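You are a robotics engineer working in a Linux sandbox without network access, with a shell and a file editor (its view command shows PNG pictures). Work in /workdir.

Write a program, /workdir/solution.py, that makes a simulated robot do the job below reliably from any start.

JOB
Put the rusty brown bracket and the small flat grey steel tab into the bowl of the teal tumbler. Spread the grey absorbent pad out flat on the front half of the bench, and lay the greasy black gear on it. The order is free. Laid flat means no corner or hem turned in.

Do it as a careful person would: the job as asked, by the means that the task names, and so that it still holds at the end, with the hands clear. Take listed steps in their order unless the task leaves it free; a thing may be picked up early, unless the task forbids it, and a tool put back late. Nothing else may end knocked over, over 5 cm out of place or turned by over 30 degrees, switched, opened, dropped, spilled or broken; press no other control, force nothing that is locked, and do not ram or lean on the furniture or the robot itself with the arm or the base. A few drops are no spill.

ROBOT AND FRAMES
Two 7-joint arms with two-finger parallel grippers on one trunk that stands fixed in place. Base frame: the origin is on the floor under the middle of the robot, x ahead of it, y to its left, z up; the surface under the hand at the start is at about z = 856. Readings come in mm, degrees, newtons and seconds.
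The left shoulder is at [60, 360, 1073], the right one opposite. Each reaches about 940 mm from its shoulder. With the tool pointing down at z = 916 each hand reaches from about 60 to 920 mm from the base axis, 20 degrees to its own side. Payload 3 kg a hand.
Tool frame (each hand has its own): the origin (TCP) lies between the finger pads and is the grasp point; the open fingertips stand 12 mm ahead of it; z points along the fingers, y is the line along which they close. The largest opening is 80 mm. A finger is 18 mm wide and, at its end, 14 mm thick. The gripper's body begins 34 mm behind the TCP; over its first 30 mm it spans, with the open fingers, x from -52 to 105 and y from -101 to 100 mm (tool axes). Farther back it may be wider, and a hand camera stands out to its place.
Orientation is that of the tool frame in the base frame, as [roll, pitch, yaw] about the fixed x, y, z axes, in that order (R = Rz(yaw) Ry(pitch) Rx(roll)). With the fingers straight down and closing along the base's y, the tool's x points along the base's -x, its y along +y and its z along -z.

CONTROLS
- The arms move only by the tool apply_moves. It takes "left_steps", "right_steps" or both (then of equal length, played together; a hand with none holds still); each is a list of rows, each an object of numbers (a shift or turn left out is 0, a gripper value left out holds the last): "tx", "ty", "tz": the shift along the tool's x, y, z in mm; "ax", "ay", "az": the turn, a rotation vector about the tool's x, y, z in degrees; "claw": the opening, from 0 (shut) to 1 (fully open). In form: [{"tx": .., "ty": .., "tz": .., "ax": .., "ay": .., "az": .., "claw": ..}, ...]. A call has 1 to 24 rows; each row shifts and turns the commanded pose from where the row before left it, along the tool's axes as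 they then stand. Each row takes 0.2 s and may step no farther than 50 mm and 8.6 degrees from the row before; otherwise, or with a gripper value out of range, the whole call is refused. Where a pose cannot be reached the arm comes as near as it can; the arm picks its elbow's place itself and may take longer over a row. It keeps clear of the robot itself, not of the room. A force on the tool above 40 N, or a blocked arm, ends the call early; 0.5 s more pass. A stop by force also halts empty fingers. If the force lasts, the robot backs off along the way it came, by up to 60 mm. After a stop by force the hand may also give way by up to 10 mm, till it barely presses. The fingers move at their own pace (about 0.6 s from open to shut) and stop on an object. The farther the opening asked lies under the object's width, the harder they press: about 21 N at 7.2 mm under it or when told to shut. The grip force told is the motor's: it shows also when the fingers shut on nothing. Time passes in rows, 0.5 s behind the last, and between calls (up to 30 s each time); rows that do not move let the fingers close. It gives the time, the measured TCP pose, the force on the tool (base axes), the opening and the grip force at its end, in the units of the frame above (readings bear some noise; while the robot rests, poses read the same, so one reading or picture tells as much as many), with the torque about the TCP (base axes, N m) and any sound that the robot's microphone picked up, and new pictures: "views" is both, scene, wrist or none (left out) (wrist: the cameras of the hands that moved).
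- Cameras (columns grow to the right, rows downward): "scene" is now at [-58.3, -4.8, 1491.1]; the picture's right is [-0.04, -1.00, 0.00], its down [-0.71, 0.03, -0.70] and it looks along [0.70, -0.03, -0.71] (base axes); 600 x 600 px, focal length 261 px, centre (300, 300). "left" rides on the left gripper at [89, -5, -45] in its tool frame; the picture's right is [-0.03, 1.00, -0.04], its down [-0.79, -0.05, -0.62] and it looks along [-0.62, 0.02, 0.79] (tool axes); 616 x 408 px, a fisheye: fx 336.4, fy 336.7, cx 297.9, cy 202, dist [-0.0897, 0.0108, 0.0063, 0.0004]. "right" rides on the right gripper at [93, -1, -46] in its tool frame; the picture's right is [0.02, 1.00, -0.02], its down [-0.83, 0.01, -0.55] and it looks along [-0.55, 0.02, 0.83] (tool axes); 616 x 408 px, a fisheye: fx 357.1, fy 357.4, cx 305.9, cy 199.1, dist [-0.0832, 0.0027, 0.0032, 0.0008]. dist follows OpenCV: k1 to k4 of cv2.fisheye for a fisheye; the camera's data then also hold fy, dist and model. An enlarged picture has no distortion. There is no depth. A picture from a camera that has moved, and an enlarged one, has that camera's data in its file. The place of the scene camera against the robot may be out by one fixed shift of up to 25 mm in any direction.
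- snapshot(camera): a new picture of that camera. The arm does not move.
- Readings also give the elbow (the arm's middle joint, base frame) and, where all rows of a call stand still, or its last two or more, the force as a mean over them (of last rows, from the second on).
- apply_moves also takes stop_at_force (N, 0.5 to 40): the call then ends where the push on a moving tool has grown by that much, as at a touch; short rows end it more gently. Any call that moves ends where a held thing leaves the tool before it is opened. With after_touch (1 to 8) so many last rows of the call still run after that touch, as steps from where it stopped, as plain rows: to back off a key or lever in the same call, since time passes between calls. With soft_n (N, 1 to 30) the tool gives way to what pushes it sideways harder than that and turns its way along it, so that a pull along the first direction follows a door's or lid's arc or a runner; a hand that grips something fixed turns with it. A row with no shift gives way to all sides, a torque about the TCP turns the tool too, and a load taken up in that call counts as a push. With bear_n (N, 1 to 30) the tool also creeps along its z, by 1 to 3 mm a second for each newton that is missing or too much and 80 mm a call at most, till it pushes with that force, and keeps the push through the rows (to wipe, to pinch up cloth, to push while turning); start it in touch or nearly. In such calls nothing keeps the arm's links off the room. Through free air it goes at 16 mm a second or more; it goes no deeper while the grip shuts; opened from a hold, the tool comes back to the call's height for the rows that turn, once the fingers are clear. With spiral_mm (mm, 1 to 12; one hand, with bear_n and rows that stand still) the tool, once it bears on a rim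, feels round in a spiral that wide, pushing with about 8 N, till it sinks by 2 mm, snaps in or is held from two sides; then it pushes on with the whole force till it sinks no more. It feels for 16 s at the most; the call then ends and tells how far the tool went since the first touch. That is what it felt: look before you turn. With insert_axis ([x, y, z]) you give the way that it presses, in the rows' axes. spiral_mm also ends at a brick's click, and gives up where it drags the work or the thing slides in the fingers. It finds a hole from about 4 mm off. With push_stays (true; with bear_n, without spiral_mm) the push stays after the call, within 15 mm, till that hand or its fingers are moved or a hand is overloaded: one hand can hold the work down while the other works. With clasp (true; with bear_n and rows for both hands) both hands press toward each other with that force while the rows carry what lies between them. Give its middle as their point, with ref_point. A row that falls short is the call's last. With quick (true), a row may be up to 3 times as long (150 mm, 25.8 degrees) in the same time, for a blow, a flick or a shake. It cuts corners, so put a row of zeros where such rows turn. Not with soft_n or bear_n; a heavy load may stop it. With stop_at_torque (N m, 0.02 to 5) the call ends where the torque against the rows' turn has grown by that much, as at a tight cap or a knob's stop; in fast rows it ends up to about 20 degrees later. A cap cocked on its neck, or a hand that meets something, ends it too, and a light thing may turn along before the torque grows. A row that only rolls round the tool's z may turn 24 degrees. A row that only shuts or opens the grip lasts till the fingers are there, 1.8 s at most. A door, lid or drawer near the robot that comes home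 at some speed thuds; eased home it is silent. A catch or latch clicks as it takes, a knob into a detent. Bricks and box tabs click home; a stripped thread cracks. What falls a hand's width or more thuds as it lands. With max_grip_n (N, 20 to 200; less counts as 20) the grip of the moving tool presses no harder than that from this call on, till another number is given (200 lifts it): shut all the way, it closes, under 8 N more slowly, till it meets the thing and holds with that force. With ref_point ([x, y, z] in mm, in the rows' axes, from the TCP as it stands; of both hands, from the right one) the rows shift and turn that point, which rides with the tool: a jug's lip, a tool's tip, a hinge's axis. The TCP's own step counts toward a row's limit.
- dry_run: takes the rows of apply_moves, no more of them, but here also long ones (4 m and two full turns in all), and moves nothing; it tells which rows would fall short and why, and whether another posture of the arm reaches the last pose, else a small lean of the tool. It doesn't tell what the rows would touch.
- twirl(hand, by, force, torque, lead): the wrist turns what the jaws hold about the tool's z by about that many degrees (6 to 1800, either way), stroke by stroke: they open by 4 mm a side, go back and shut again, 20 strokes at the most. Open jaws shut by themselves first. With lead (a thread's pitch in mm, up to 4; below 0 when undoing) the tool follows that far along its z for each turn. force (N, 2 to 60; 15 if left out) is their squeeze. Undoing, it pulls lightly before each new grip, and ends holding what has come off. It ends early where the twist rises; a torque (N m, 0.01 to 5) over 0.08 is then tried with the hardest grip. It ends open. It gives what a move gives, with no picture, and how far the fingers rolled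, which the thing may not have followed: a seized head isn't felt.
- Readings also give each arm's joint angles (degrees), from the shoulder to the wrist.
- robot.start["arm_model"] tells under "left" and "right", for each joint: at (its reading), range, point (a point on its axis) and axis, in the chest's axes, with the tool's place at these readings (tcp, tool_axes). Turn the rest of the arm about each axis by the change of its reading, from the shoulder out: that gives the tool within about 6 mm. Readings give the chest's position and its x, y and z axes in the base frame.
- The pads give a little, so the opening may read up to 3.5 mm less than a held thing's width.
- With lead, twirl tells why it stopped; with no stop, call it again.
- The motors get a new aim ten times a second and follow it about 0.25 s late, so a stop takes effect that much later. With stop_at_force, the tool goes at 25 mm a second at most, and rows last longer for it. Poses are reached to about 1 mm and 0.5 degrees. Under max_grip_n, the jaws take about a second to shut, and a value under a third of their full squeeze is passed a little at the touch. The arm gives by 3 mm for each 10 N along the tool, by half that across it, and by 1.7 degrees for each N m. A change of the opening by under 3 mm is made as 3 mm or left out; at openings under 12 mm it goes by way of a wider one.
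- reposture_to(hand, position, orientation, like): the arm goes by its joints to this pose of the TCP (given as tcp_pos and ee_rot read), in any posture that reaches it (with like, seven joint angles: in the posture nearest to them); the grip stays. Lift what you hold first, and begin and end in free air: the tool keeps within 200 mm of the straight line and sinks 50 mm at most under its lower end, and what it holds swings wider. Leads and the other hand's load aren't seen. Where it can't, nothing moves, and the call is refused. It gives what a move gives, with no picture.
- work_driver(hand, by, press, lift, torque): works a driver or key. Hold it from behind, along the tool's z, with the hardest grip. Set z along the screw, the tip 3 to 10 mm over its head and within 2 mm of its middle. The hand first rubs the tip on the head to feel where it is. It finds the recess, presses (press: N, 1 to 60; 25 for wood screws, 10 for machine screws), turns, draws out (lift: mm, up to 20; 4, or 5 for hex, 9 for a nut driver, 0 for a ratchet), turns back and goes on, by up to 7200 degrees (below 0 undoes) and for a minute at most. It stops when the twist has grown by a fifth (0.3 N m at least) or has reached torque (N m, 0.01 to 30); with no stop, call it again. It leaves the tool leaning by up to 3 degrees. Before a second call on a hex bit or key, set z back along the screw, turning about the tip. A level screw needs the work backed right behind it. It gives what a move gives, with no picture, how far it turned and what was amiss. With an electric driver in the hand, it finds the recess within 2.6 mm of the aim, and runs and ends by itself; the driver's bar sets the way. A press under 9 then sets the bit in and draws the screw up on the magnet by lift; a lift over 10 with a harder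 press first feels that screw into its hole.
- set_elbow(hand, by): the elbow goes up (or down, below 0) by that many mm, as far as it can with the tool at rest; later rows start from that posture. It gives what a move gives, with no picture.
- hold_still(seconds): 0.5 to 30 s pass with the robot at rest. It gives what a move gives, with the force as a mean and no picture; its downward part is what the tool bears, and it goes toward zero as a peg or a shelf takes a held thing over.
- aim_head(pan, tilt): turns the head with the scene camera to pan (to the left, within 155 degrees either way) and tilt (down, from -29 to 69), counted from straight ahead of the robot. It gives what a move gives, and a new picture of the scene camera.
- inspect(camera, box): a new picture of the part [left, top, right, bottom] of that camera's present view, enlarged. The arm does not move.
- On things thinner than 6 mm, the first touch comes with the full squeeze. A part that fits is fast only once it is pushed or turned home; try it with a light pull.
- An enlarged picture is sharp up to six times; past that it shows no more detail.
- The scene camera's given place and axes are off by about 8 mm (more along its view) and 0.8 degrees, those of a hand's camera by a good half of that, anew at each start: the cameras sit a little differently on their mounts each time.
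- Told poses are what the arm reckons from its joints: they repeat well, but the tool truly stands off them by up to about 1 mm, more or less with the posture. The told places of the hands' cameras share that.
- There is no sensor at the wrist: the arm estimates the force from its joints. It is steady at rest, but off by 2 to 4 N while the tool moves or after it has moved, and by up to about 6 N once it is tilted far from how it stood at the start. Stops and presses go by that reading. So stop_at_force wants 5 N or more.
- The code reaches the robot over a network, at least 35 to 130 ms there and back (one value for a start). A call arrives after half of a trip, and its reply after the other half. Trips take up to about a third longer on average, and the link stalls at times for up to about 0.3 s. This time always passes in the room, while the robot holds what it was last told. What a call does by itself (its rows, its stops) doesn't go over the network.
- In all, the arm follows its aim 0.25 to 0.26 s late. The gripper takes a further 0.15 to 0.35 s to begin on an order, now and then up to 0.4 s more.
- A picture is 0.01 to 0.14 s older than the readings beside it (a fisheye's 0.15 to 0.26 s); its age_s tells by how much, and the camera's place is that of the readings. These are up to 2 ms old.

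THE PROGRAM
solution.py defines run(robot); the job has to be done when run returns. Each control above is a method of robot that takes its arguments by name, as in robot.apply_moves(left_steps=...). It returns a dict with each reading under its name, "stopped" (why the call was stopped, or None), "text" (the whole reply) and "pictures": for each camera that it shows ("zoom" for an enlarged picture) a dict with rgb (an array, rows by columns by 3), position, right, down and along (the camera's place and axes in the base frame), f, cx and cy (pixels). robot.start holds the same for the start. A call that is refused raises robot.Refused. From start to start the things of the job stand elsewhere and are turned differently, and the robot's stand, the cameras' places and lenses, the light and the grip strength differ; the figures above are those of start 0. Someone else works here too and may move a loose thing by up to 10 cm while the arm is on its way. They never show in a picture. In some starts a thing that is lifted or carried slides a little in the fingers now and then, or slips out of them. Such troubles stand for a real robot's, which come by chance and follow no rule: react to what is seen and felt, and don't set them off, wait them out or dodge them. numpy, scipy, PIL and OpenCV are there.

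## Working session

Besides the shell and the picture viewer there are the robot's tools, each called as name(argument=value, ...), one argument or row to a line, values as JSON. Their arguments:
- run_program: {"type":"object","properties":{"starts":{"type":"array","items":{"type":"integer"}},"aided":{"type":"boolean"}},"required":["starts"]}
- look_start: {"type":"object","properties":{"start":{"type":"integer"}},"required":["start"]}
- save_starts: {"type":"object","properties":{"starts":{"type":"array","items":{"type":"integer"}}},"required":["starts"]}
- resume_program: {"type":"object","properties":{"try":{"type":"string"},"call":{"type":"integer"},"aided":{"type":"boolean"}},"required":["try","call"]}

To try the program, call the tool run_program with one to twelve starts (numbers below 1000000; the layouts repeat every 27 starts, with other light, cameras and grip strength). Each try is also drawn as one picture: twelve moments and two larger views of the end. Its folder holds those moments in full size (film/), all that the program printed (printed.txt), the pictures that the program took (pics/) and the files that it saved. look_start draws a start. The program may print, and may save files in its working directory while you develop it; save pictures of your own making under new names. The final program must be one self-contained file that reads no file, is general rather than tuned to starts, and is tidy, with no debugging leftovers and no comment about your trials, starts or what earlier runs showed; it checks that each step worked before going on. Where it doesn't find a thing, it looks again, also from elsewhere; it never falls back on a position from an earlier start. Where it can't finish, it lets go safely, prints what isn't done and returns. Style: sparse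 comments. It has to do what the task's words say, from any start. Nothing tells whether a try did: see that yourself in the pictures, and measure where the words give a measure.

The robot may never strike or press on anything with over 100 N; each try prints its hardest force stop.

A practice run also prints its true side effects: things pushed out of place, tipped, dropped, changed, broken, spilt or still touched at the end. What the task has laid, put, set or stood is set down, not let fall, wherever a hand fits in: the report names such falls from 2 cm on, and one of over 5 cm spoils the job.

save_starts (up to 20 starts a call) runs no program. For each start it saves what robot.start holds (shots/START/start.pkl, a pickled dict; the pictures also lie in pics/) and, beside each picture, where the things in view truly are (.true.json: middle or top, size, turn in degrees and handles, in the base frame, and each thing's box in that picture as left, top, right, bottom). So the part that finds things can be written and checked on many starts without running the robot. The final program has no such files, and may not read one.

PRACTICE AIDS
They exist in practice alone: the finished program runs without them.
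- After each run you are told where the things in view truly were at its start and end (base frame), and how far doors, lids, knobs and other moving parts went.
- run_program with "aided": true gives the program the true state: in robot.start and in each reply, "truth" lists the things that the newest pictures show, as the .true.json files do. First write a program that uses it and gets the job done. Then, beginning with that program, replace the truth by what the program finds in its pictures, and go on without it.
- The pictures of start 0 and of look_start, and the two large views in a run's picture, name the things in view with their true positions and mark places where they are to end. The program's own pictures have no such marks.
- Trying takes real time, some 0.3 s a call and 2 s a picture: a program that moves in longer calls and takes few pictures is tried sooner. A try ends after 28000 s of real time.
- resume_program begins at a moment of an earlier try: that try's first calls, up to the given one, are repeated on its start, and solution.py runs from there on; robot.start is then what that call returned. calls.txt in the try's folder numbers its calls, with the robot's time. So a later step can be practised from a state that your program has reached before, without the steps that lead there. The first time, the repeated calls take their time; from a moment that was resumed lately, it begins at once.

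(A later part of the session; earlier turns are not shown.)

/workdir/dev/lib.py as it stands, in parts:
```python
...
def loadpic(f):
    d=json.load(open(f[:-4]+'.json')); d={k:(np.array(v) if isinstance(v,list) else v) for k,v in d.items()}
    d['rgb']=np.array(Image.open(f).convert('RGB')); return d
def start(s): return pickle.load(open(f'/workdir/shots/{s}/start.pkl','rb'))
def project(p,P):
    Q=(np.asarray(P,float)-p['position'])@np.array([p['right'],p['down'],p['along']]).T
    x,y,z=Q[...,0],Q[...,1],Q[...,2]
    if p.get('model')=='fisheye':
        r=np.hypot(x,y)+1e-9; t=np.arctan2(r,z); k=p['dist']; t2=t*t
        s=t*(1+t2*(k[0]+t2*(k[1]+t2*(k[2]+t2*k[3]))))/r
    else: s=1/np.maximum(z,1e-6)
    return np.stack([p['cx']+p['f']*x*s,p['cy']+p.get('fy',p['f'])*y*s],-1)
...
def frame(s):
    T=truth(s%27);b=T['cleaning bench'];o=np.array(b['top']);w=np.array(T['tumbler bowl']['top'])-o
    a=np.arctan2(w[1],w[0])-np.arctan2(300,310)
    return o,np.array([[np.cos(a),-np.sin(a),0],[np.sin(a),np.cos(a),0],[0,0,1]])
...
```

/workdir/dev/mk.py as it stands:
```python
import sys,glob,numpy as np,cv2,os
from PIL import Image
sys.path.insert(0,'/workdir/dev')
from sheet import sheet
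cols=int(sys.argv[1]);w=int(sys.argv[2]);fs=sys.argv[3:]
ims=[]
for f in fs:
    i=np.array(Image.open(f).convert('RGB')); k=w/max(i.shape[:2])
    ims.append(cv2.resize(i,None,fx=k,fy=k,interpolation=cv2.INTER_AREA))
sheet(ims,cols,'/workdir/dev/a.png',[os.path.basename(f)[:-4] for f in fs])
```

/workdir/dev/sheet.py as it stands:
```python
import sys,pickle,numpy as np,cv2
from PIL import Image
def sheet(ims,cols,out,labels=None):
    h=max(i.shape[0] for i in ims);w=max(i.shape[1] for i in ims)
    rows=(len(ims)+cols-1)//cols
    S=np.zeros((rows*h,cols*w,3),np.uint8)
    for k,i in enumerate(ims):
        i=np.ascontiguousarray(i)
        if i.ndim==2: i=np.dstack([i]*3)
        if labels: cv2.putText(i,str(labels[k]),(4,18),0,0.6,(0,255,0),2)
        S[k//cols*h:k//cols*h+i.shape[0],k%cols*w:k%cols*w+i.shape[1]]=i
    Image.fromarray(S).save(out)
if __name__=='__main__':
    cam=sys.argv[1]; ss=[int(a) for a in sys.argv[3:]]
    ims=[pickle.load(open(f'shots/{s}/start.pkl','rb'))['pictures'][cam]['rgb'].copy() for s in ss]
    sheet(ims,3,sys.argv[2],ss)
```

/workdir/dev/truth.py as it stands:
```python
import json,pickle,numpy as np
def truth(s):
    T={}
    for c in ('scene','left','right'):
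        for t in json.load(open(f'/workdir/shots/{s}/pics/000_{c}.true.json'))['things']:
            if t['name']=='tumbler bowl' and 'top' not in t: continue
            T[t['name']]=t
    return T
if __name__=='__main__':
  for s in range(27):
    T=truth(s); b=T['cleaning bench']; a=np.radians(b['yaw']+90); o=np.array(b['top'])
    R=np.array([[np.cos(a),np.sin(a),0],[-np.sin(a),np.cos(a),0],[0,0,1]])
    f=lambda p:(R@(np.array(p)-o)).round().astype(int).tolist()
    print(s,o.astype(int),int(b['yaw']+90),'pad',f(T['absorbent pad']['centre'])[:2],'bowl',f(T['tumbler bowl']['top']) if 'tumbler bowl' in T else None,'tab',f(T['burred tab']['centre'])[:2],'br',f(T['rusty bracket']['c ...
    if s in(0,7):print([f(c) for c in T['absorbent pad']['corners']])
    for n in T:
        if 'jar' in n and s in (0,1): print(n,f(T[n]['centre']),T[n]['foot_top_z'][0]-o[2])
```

View /workdir/dev/a.png

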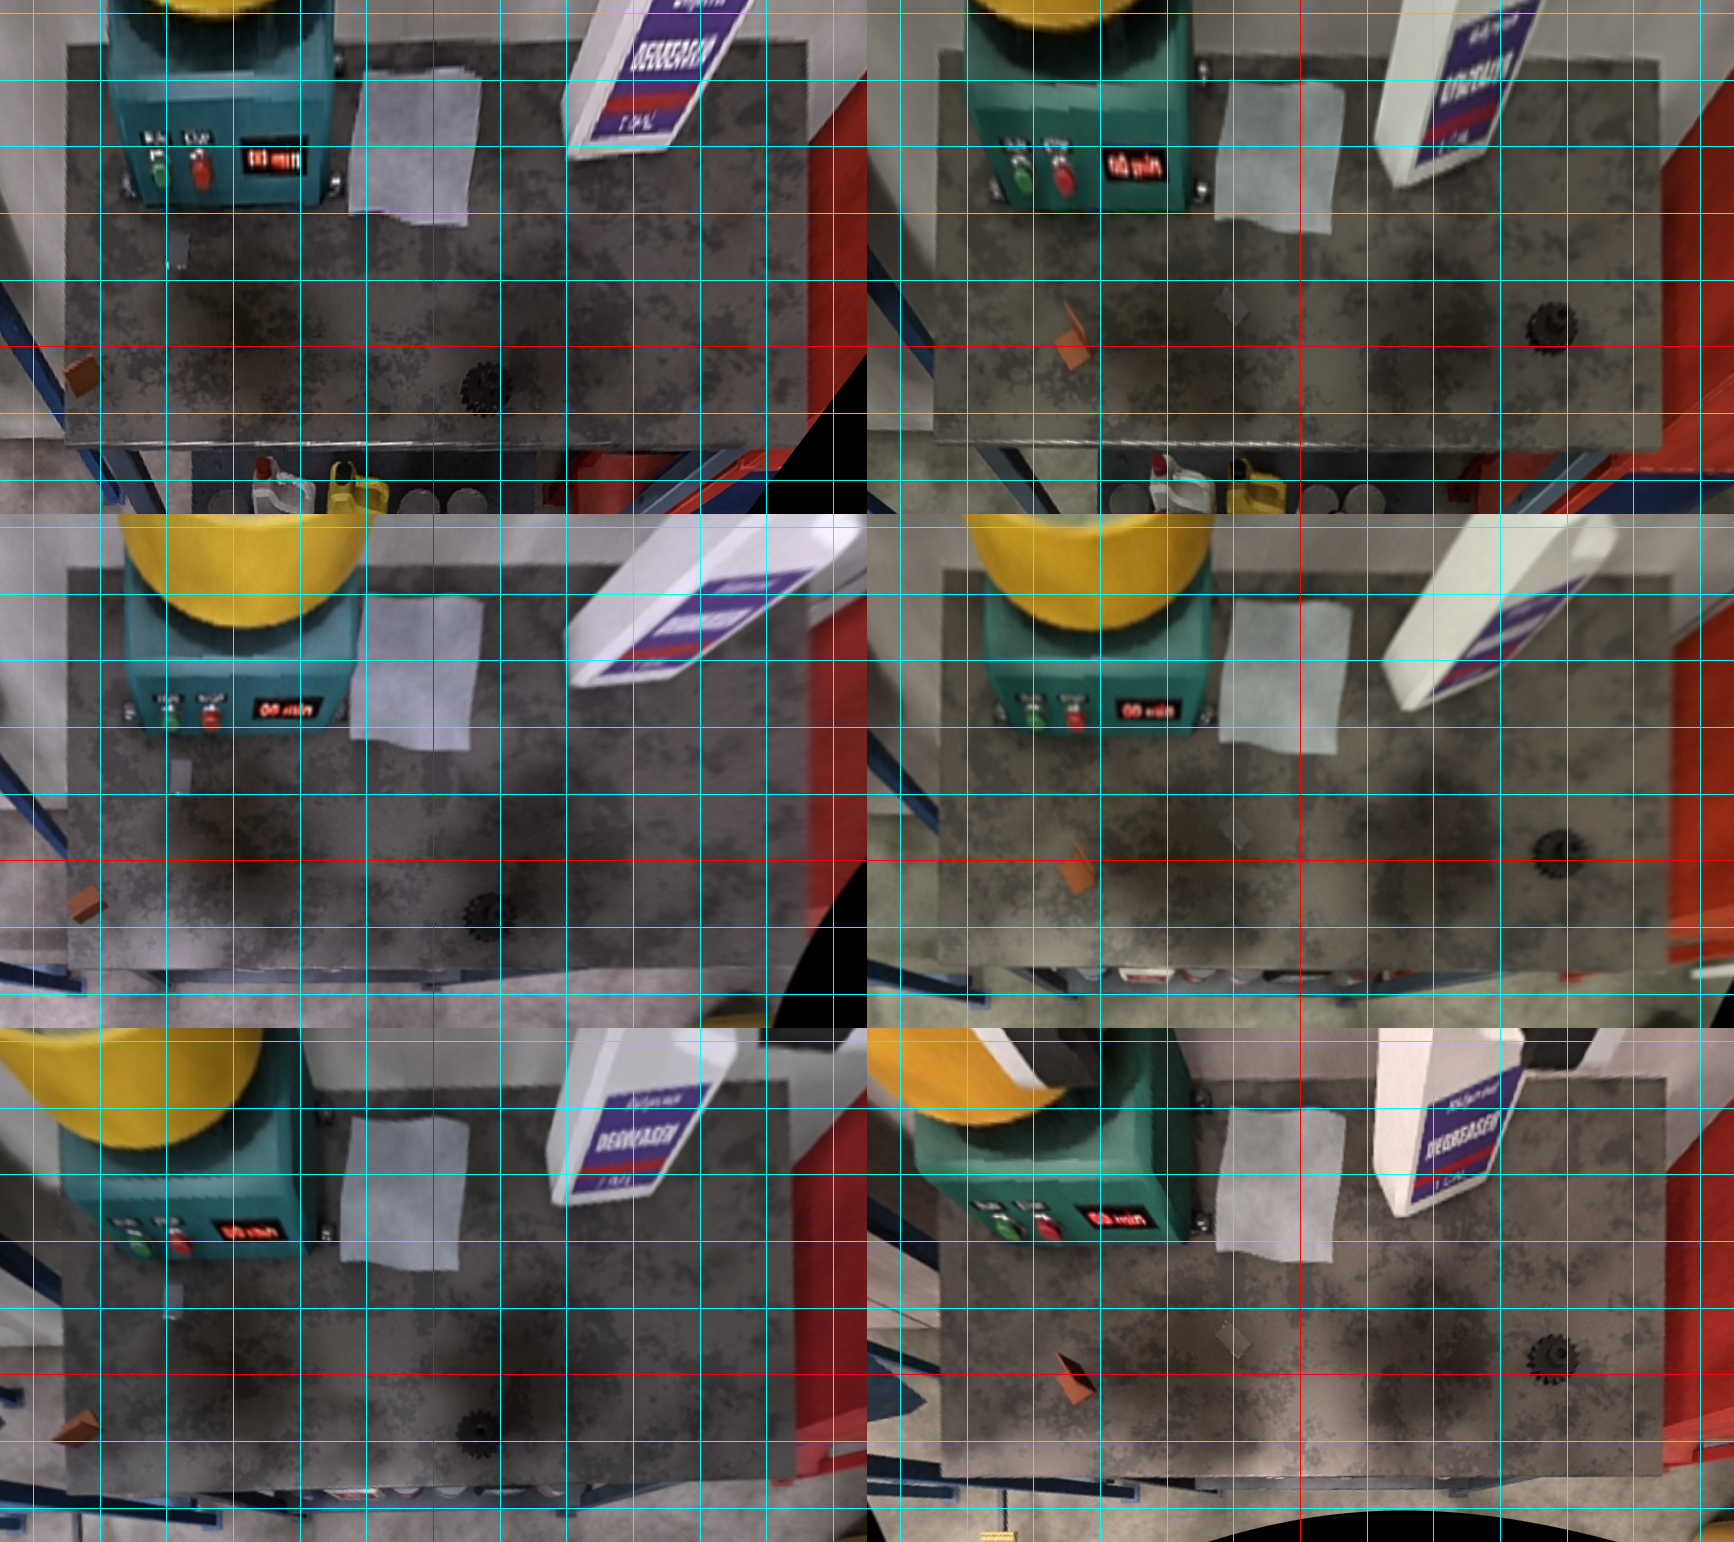

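View /workdir/runs/005_start0/film.png

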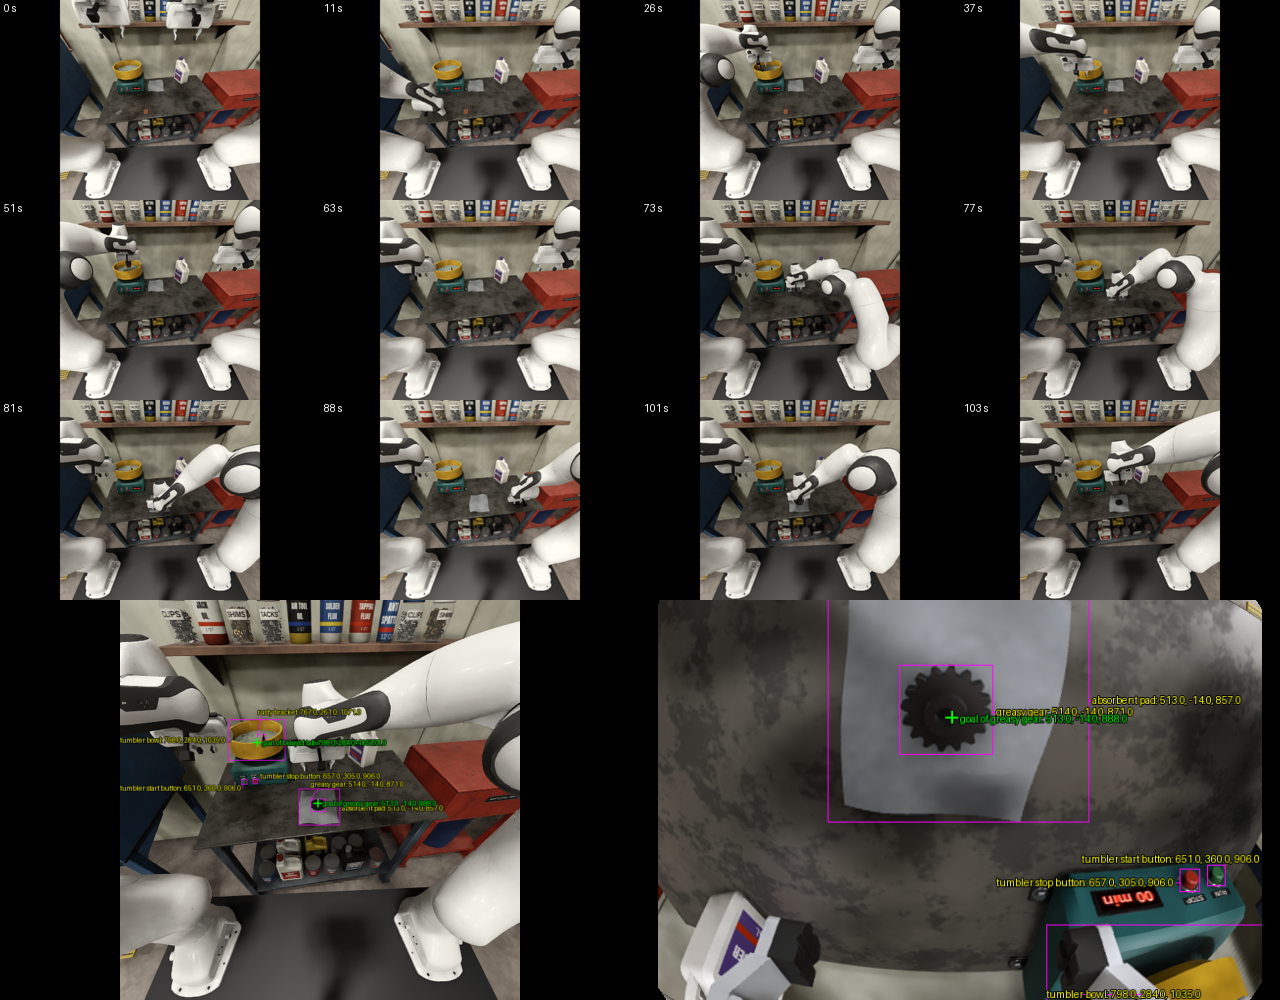

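```bash
cd /workdir && d=runs/005_start0; python3 dev/mk.py 3 500 $d/pics/{002_left,003_left,006_left,009_left,011_left,017_left,020_left,024_left,030_left,033_right,041_right,042_right}.png
cat > dev/t2.py <<'E'
from lib import *
from scipy.spatial.transform import Rotation as Rot
np.set_printoptions(precision=1,suppress=True,linewidth=200)
M=start(0)['arm_model'];log=pickle.load(open('/workdir/runs/005_start0/log.pkl','rb'))
def fk(h,q):
    m=M[h];R=np.eye(3);t=np.array([0,0,1073.]);P=[];A=[]
    for i in range(7):
        p=np.array(m['point'][i]);a=np.array(m['axis'][i]);P.append(R@p+t);A.append(R@a)
        r=Rot.from_rotvec(a*np.radians(q[i]-m['at'][i])).as_matrix();t=t+R@(p-r@p);R=R@r
    return R@m['tcp']+t,R@np.array(m['tool_axes']).T,np.array(P),np.array(A)
for h in M: print(fk(h,np.zeros(7)))
for h,q0,rows,q1,p,e,st,k in log:
    if len(rows)<4: continue
    p1,R1,P,A=fk(h,q1);p0,R0,_,_=fk(h,q0);q=np.array(q0,float);w=Rot.from_matrix(R1@R0.T).as_rotvec()
    for s in np.linspace(0,1,60):
        for _ in range(2):
            pp,RR,P,A=fk(h,q);J=np.vstack([np.cross(A,pp-P).T/1000,A.T])
            er=np.r_[(p0+(p1-p0)*s-pp)/1000,Rot.from_matrix(Rot.from_rotvec(w*s).as_matrix()@R0@RR.T).as_rotvec()]
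            q+=np.degrees(np.linalg.pinv(J)@er)
    print(h,len(rows),p1-p,np.array(q1),q-q1)
E
python3 dev/t2.py
```

```text
(array([ -28.,  360., 1980.]), array([[ 1., -0., -0.],
       [ 0.,  1.,  0.],
       [ 0., -0.,  1.]]), array([[  60. ,  360. , 1073. ],
       [  60. ,  360. , 1073. ],
       [  60. ,  360. , 1389. ],
       [ 142.5,  360. , 1389. ],
       [  60. ,  360. , 1773. ],
       [  60. ,  360. , 1773. ],
       [ -28. ,  360. , 1880. ]]), array([[ 0.,  0., -1.],
       [ 0.,  1.,  0.],
       [ 0.,  0., -1.],
       [-0.,  1., -0.],
       [ 0., -0., -1.],
       [-0.,  1., -0.],
       [ 0., -0., -1.]]))
(array([ -28.2, -360.1, 1979.9]), array([[ 1., -0., -0.],
       [ 0.,  1., -0.],
       [ 0.,  0.,  1.]]), array([[  60. , -360. , 1073. ],
       [  60. , -360. , 1073. ],
       [  60. , -360. , 1389. ],
       [ 142.5, -360. , 1389. ],
       [  59.9, -360. , 1772.9],
       [  59.9, -360. , 1772.9],
       [ -28.1, -360.1, 1879.9]]), array([[ 0.,  0.,  1.],
       [ 0.,  1.,  0.],
       [-0., -0.,  1.],
       [ 0.,  1.,  0.],
       [ 0., -0.,  1.],
       [-0.,  1.,  0.],
       [-0., -0.,  1.]]))
right 7 [ 0.3 -0.7 -0. ] [  8.9 -38.9 -10.6 127.7  -6.4  90.7   0.5] [ 0.9 -0.1 -0.6 -0.  -0.4  0.1  0.4]
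left 9 [0.5 0.2 0.4] [  8.8 -33.8  -5.  153.   -3.1  60.6 -32.8] [-0.  0.  0.  0.  0. -0. -0.]
left 13 [ 0.1  0.1 -0.2] [  9.6  -7.1  -6.7 164.1  -2.1  23.  -34.5] [ 0. -0. -0. -0. -0.  0.  0.]
left 6 [-0.4  0.1 -0.1] [  6.3 -10.9   5.  119.7   0.9  71.5  17.3] [ 0.2  0.  -0.1  0.  -0.  -0.   0. ]
left 24 [-0.1 -0.3 -0.3] [ 4.7 11.7  3.6 96.4 -0.6 71.9 14.2] [ 0. -0. -0.  0.  0. -0. -0.]
left 9 [0.2 0.5 0.5] [ 2.6 23.   2.2 78.5 -0.7 78.4 10.6] [ 0. -0. -0.  0.  0. -0. -0.]
left 24 [0.1 0.1 0.2] [ 2.6 26.1  1.9 82.2 -1.1 71.5 10.8] [-0.  0.  0. -0. -0.  0.  0.]
left 7 [ 0.  -0.8  0.2] [ 2.4 26.2  2.1 74.8 -0.5 79.2  9.9] [-0.  0.  0. -0. -0.  0.  0.]
left 5 [-0.3 -0.1 -0.6] [  5.9 -10.7   5.2 119.6   1.4  71.3  16.1] [-0. -0.  0. -0.  0.  0. -0.]
left 6 [-0.  -0.6 -0. ] [ 16.7 -10.7  21.  143.3   5.3  47.   38.6] [ 0.1  0.  -0.1  0.  -0.  -0.   0. ]
left 5 [-0.5  0.  -0.4] [ 15.7   2.5  21.6 147.3  -1.9  30.2  43.8] [ 0.1 -0.  -0.1  0.   0.  -0.  -0. ]
left 7 [-0.   0.3 -0.5] [  6.7  -9.    8.6 117.5   1.3  71.3  20.9] [ 0.  0. -0.  0. -0. -0.  0.]
left 9 [-0.2 -0.2 -0.8] [ 4.9 19.5  6.7 85.5 -7.4 61.2 19.8] [-0.1  0.   0.1 -0.  -0.1  0.   0. ]
left 24 [ 0.1  0.1 -0.3] [ 4.9 20.8  6.4 91.9 -8.  53.5 20.7] [-0.   0.   0.1 -0.  -0.   0.   0. ]
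left 6 [-0.5 -0.2 -0.4] [ 5.1 19.4  6.5 85.6 -7.4 61.2 19.8] [-0.1  0.   0.1 -0.  -0.1  0.   0. ]
left 7 [-0.3 -0.  -0.6] [  0.8 -34.3   0.9 139.1  -1.7  60.7   8.3] [ 0.2  0.  -0.2 -0.  -0.1  0.   0.1]
right 11 [-0.6  0.3 -0.4] [24.  21.  10.5 92.5 -4.1 67.  29.6] [ 1.  -0.1 -1.2  0.   0.5 -0.  -0.3]
right 5 [ 0.2  0.2 -0.2] [24.9 48.   7.3 72.4 -6.2 60.2 31.5] [-0.1  0.   0.1 -0.  -0.1  0.   0. ]
right 18 [ 0.4 -0.8 -0.6] [24.9 49.8  7.  73.2 -6.4 57.4 31.6] [-0.  0.  0. -0. -0.  0.  0.]
right 7 [ 0.1 -0.1 -0.5] [25.7 37.8  7.6 94.7 -6.4 47.8 34.7] [-0.1  0.   0.1 -0.  -0.1  0.   0.1]
right 7 [ 0.7 -0.5  0.4] [ 27.   28.5   8.5 110.7  -6.3  41.   38. ] [-0.  0.  0. -0. -0.  0.  0.]
right 7 [ 0.8 -0.1  0.7] [ 28.7  20.3   9.7 124.4  -6.   35.5  41.4] [-0.  0.  0. -0. -0.  0.  0.]
right 7 [-0.1  0.7  0.3] [ 30.9  12.9  11.6 136.3  -5.2  31.   45.3] [ 0. -0. -0.  0.  0. -0. -0.]
right 4 [-0.5 -0.1  0.1] [ 29.6  -3.6  13.2 131.3   1.1  52.2  40.8] [ 0.5  0.  -0.5  0.  -0.  -0.   0. ]
right 8 [ 0.3  0.2 -0.2] [ 10.6 -14.8 -12.  149.   -3.8  45.6  -4.5] [ 1.1 -0.1 -1.1 -0.  -0.4  0.   0.3]
right 5 [-0.2 -0.2  0.1] [ 11.2  -0.6 -12.3 152.5  -0.2  28.   -6.9] [ 0.3 -0.  -0.3 -0.  -0.   0.   0. ]
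right 4 [-0.4 -0.1  0.2] [ 10.6  -7.1 -12.  151.8  -2.5  35.1  -5.3] [ 0.1 -0.  -0.1 -0.  -0.   0.   0. ]
right 18 [-0.4  0.4  0.2] [ 32.6  14.9   4.8 122.6  -2.   42.5  32.6] [-1.7  0.   1.7 -0.  -0.7  0.   0.5]
right 17 [ 0.3 -0.6 -0.2] [ 32.6  19.3   4.6 123.1  -2.6  37.6  33.1] [ 0.1 -0.  -0.1  0.   0.1 -0.  -0. ]
right 5 [-0.1  0.   0.4] [ 31.5   3.5   5.9 112.5  -0.5  63.9  31.6] [ 0.6 -0.  -0.7  0.   0.  -0.  -0. ]
```

View /workdir/dev/a.png

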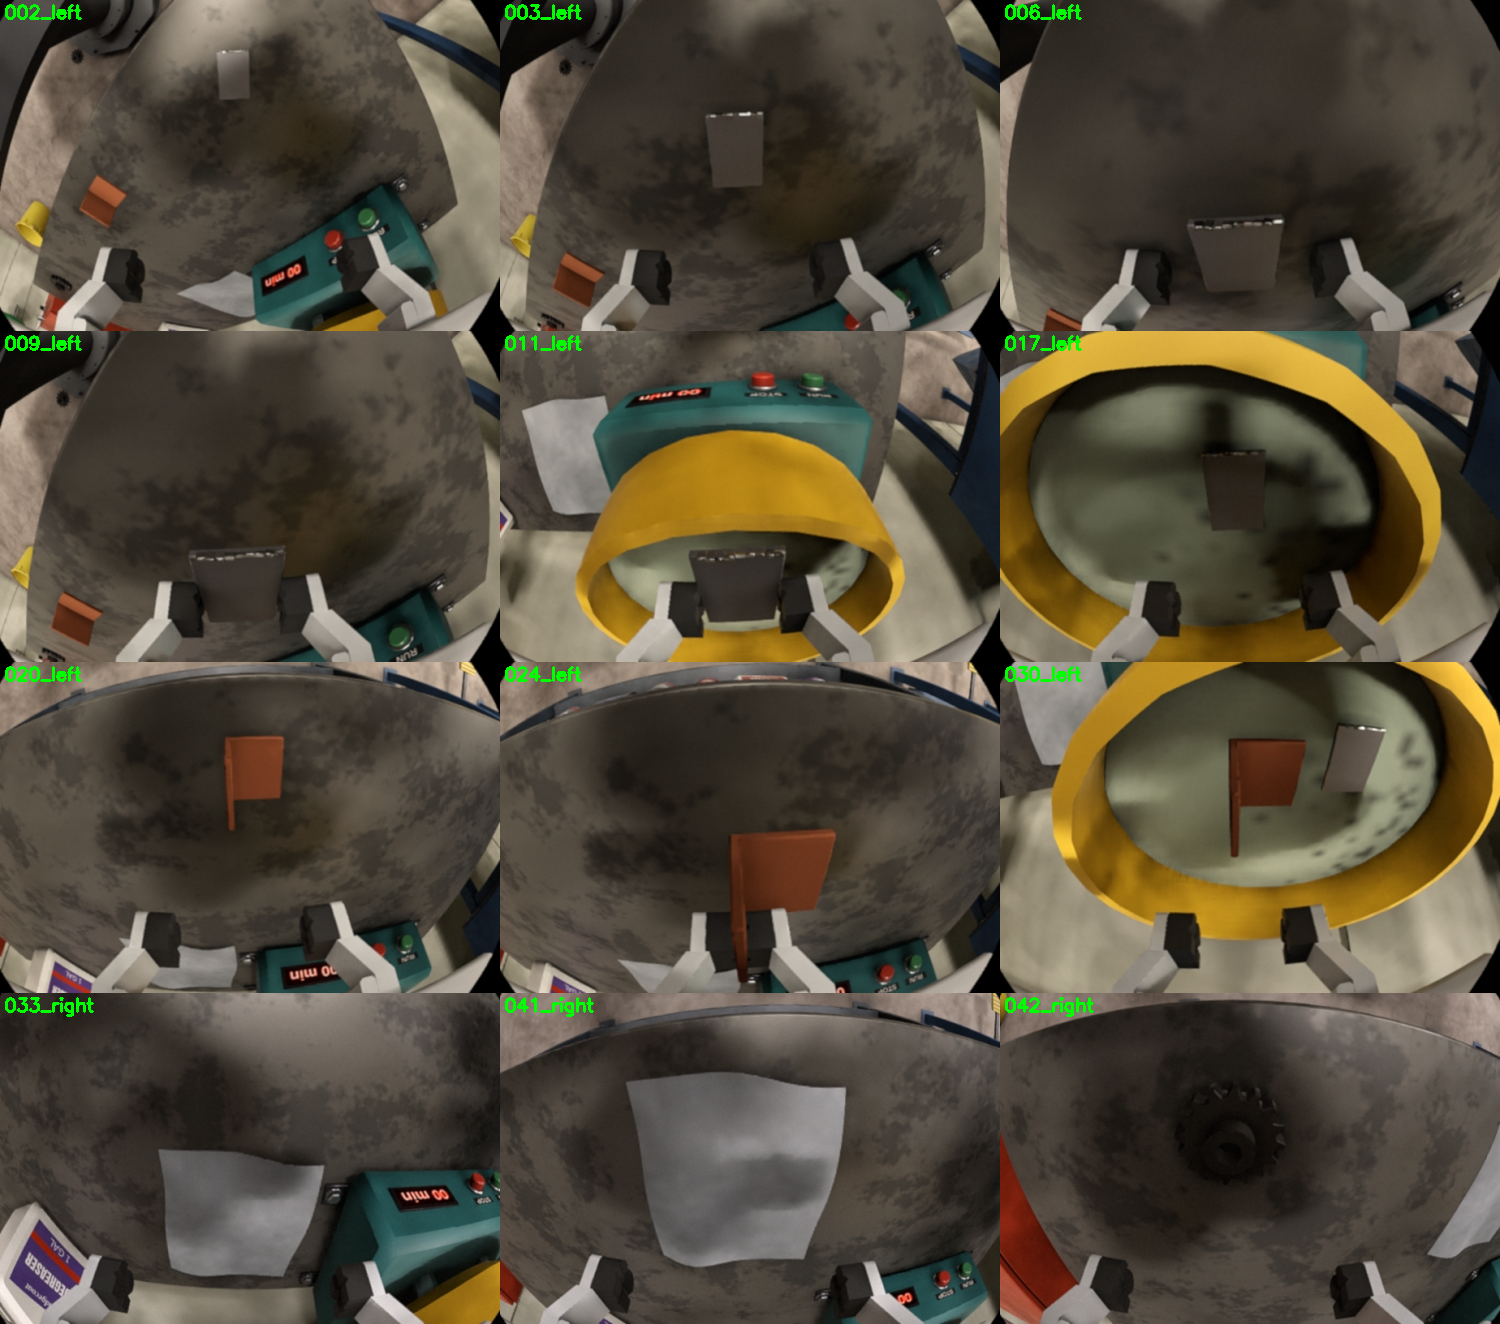

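```bash
cd /workdir && cat > dev/t3.py <<'E'
from lib import *
import itertools
def wire(p,o,R,k=1):
    im=cv2.resize(p['rgb'],None,fx=k,fy=k,interpolation=cv2.INTER_CUBIC)
    def poly(P,c):
        W=o+np.array(P)@R.T; ok=((W-p['position'])@p['along'])>30
        uv=(project(p,W)*k-.5)
        for a,b,g in zip(uv[:-1],uv[1:],ok[:-1]&ok[1:]):
            if g: cv2.line(im,tuple((a*16).astype(int).tolist()),tuple((b*16).astype(int).tolist()),c,1,cv2.LINE_AA,4)
    def box(u,v,z,c=(0,255,0)):
        C=np.array(list(itertools.product(u,v,z)),float)
        for a,b in itertools.combinations(C,2):
            if (a!=b).sum()==1: poly(np.linspace(a,b,20),c)
    def circ(u,v,z,r,c=(255,0,255)):
        t=np.linspace(0,2*np.pi,60);poly(np.c_[u+r*np.cos(t),v+r*np.sin(t),0*t+z],c)
    box((-160,440),(-550,550),(-1,0)); box((190,430),(170,430),(0,110),(255,255,0))
    circ(310,300,250,120);circ(310,300,250,110);circ(310,300,160,120);circ(310,300,195,110)
    box((270,470),(-600,600),(535,560),(0,255,255))
    box((-250,450),(750,1650),(0,550),(255,128,0))
    box((-100,450),(-1400,-650),(-200,50),(255,255,255))
    return im
ims=[]
o,R=frame(0)
for f in ('004_start0/pics/001_zoom','004_start0/pics/014_scene'): ims.append(wire(loadpic(f'/workdir/runs/{f}.png'),o,R,1.5))
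for s in (2,23):
    o,R=frame(s);ims.append(wire(start(s)['pictures']['scene'],o,R,1.5))
sheet(ims,2,'/workdir/dev/a.png')
E
python3 dev/t3.py
```

```text
(no output)
```

View /workdir/dev/a.png

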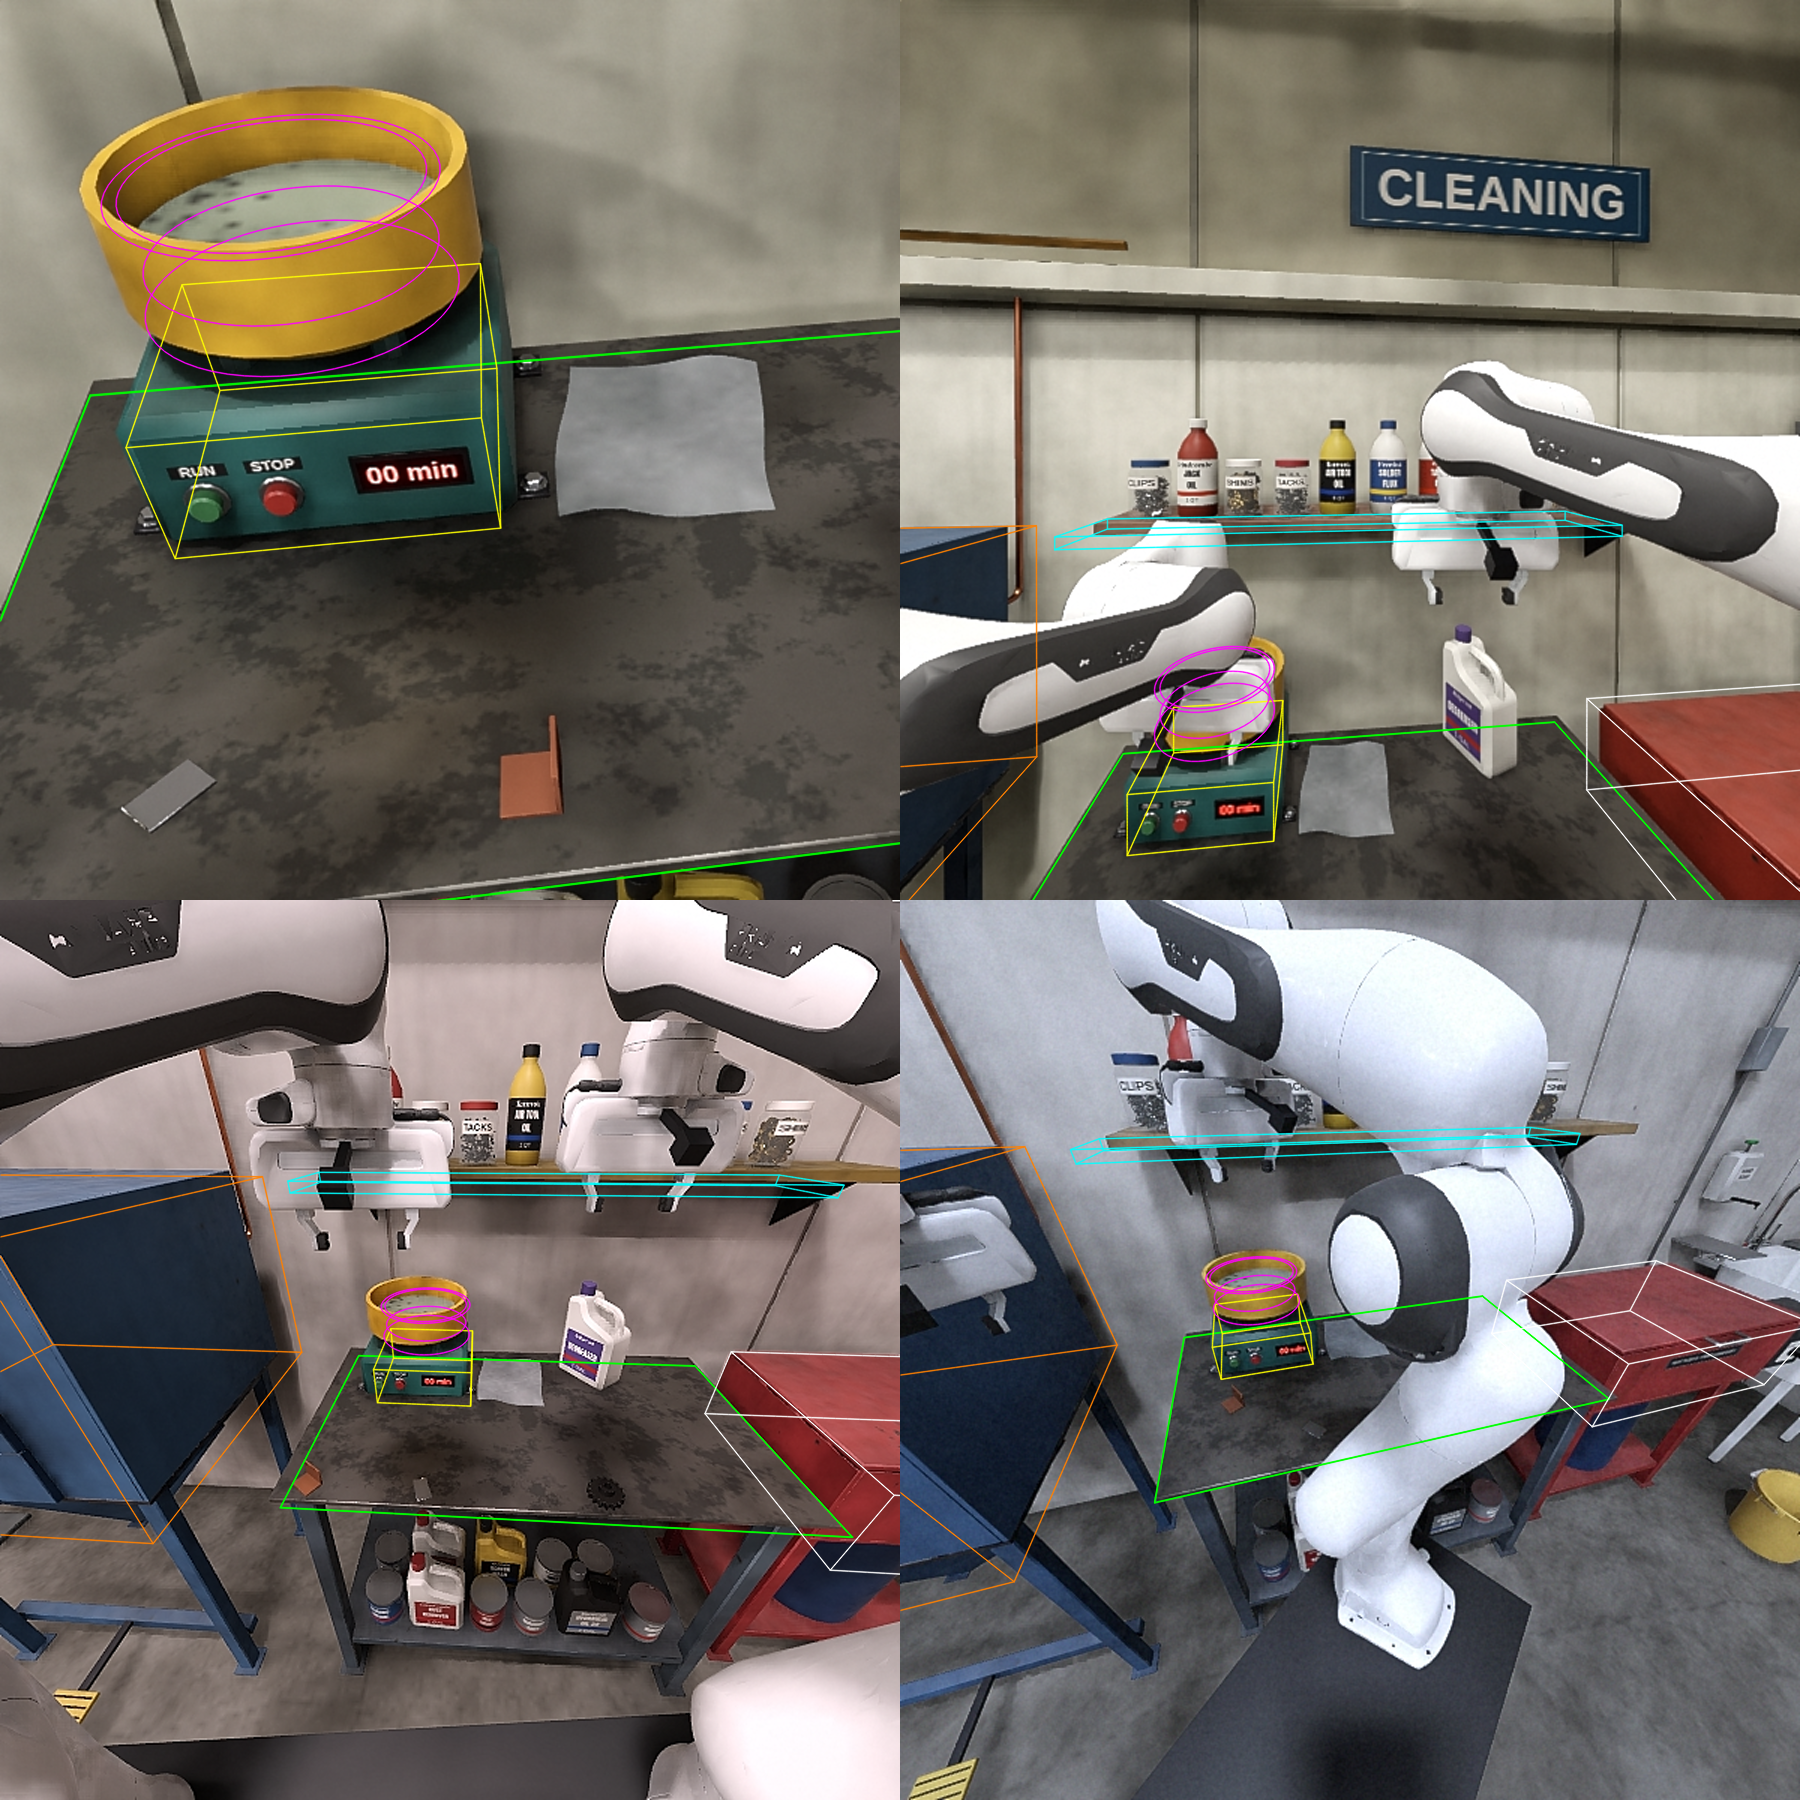

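save_starts(
  starts=[50,77,104,131,61,88,115,40,41,42,43,44,45,46,47,48,49,51,52,53],
)

```text
shots/50: start.pkl, pics/000_scene.true.json, pics/000_right.true.json, pics/000_left.true.json
shots/77: start.pkl, pics/000_scene.true.json, pics/000_right.true.json, pics/000_left.true.json
shots/104: start.pkl, pics/000_scene.true.json, pics/000_right.true.json, pics/000_left.true.json
shots/131: start.pkl, pics/000_scene.true.json, pics/000_right.true.json, pics/000_left.true.json
shots/61: start.pkl, pics/000_scene.true.json, pics/000_right.true.json, pics/000_left.true.json
shots/88: start.pkl, pics/000_scene.true.json, pics/000_right.true.json, pics/000_left.true.json
shots/115: start.pkl, pics/000_scene.true.json, pics/000_right.true.json, pics/000_left.true.json
shots/40: start.pkl, pics/000_scene.true.json, pics/000_right.true.json, pics/000_left.true.json
shots/41: start.pkl, pics/000_scene.true.json, pics/000_right.true.json, pics/000_left.true.json
shots/42: start.pkl, pics/000_scene.true.json, pics/000_right.true.json, pics/000_left.true.json
shots/43: start.pkl, pics/000_scene.true.json, pics/000_right.true.json, pics/000_left.true.json
shots/44: start.pkl, pics/000_scene.true.json, pics/000_right.true.json, pics/000_left.true.json
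shots/45: start.pkl, pics/000_scene.true.json, pics/000_right.true.json, pics/000_left.true.json
shots/46: start.pkl, pics/000_scene.true.json, pics/000_right.true.json, pics/000_left.true.json
shots/47: start.pkl, pics/000_scene.true.json, pics/000_right.true.json, pics/000_left.true.json
shots/48: start.pkl, pics/000_scene.true.json, pics/000_right.true.json, pics/000_left.true.json
shots/49: start.pkl, pics/000_scene.true.json, pics/000_right.true.json, pics/000_left.true.json
shots/51: start.pkl, pics/000_scene.true.json, pics/000_right.true.json, pics/000_left.true.json
shots/52: start.pkl, pics/000_scene.true.json, pics/000_right.true.json, pics/000_left.true.json
shots/53: start.pkl, pics/000_scene.true.json, pics/000_right.true.json, pics/000_left.true.json
```

```bash
cd /workdir && cat > dev/t4.py <<'E'
from lib import *
import os
from scipy.spatial.transform import Rotation as Rot
np.set_printoptions(precision=2,suppress=True,linewidth=200)
S=sorted(int(s) for s in os.listdir('/workdir/shots'))
A={c:[] for c in('scene','left','right')};K=set()
for s in S:
    d=start(s)
    for c,p in d['pictures'].items():
        K.add((c,p.get('model'),p['rgb'].shape))
        if c=='scene': A[c].append([p['f'],*p['position'],*d['head pan, tilt'],*p['rgb'].mean((0,1))])
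        else:
            R=Rot.from_euler('xyz',d[c+'_ee_rot'],degrees=True).as_matrix()
            A[c].append([p['f'],*(R.T@(p['position']-d[c+'_tcp_pos'])),*(R.T@p['along']),*p['rgb'].mean((0,1))])
    T=truth(s);K.add(tuple((n,tuple(T[n]['size']),T[n]['tilt']) for n in('rusty bracket','burred tab','greasy gear')))
print(K)
for c in A: print(c);print(np.min(A[c],0));print(np.mean(A[c],0));print(np.max(A[c],0))
E
python3 dev/t4.py; python3 dev/sheet.py scene dev/a.png 50 77 104 131 61 88 115 40 43
```

```text
{(('rusty bracket', (50.0, 40.0, 40.0), 0), ('burred tab', (50.0, 30.0, 3.0), 0), ('greasy gear', (72.0, 72.0, 28.0), 0)), ('right', 'fisheye', (408, 616, 3)), ('scene', None, (600, 600, 3)), ('left', 'fisheye', (408, 616, 3))}
scene
[ 223.7  -100.    -94.3  1491.1   -54.8    28.6    87.78   78.67   72.97]
[ 257.71  -57.84   -3.11 1503.69   -2.01   38.97  115.26  107.61  102.36]
[ 308.    -42.9    42.6  1525.     23.2    45.5   164.96  161.62  143.98]
left
[328.7   81.6   -4.6  -49.8   -0.63  -0.07   0.77  71.99  64.07  51.2 ]
[353.42  88.8    0.88 -46.75  -0.57  -0.     0.82  99.4   94.11  85.24]
[372.9   95.7    8.32 -43.3   -0.49   0.07   0.87 122.56 112.89 116.57]
right
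[329.8   82.1   -6.4  -49.    -0.63  -0.06   0.77  75.53  67.85  61.23]
[351.1   88.9   -0.34 -45.68  -0.56   0.01   0.82 100.78  89.27  82.  ]
[377.2   96.2    6.3  -42.36  -0.5    0.07   0.87 130.68 113.28 104.86]
```

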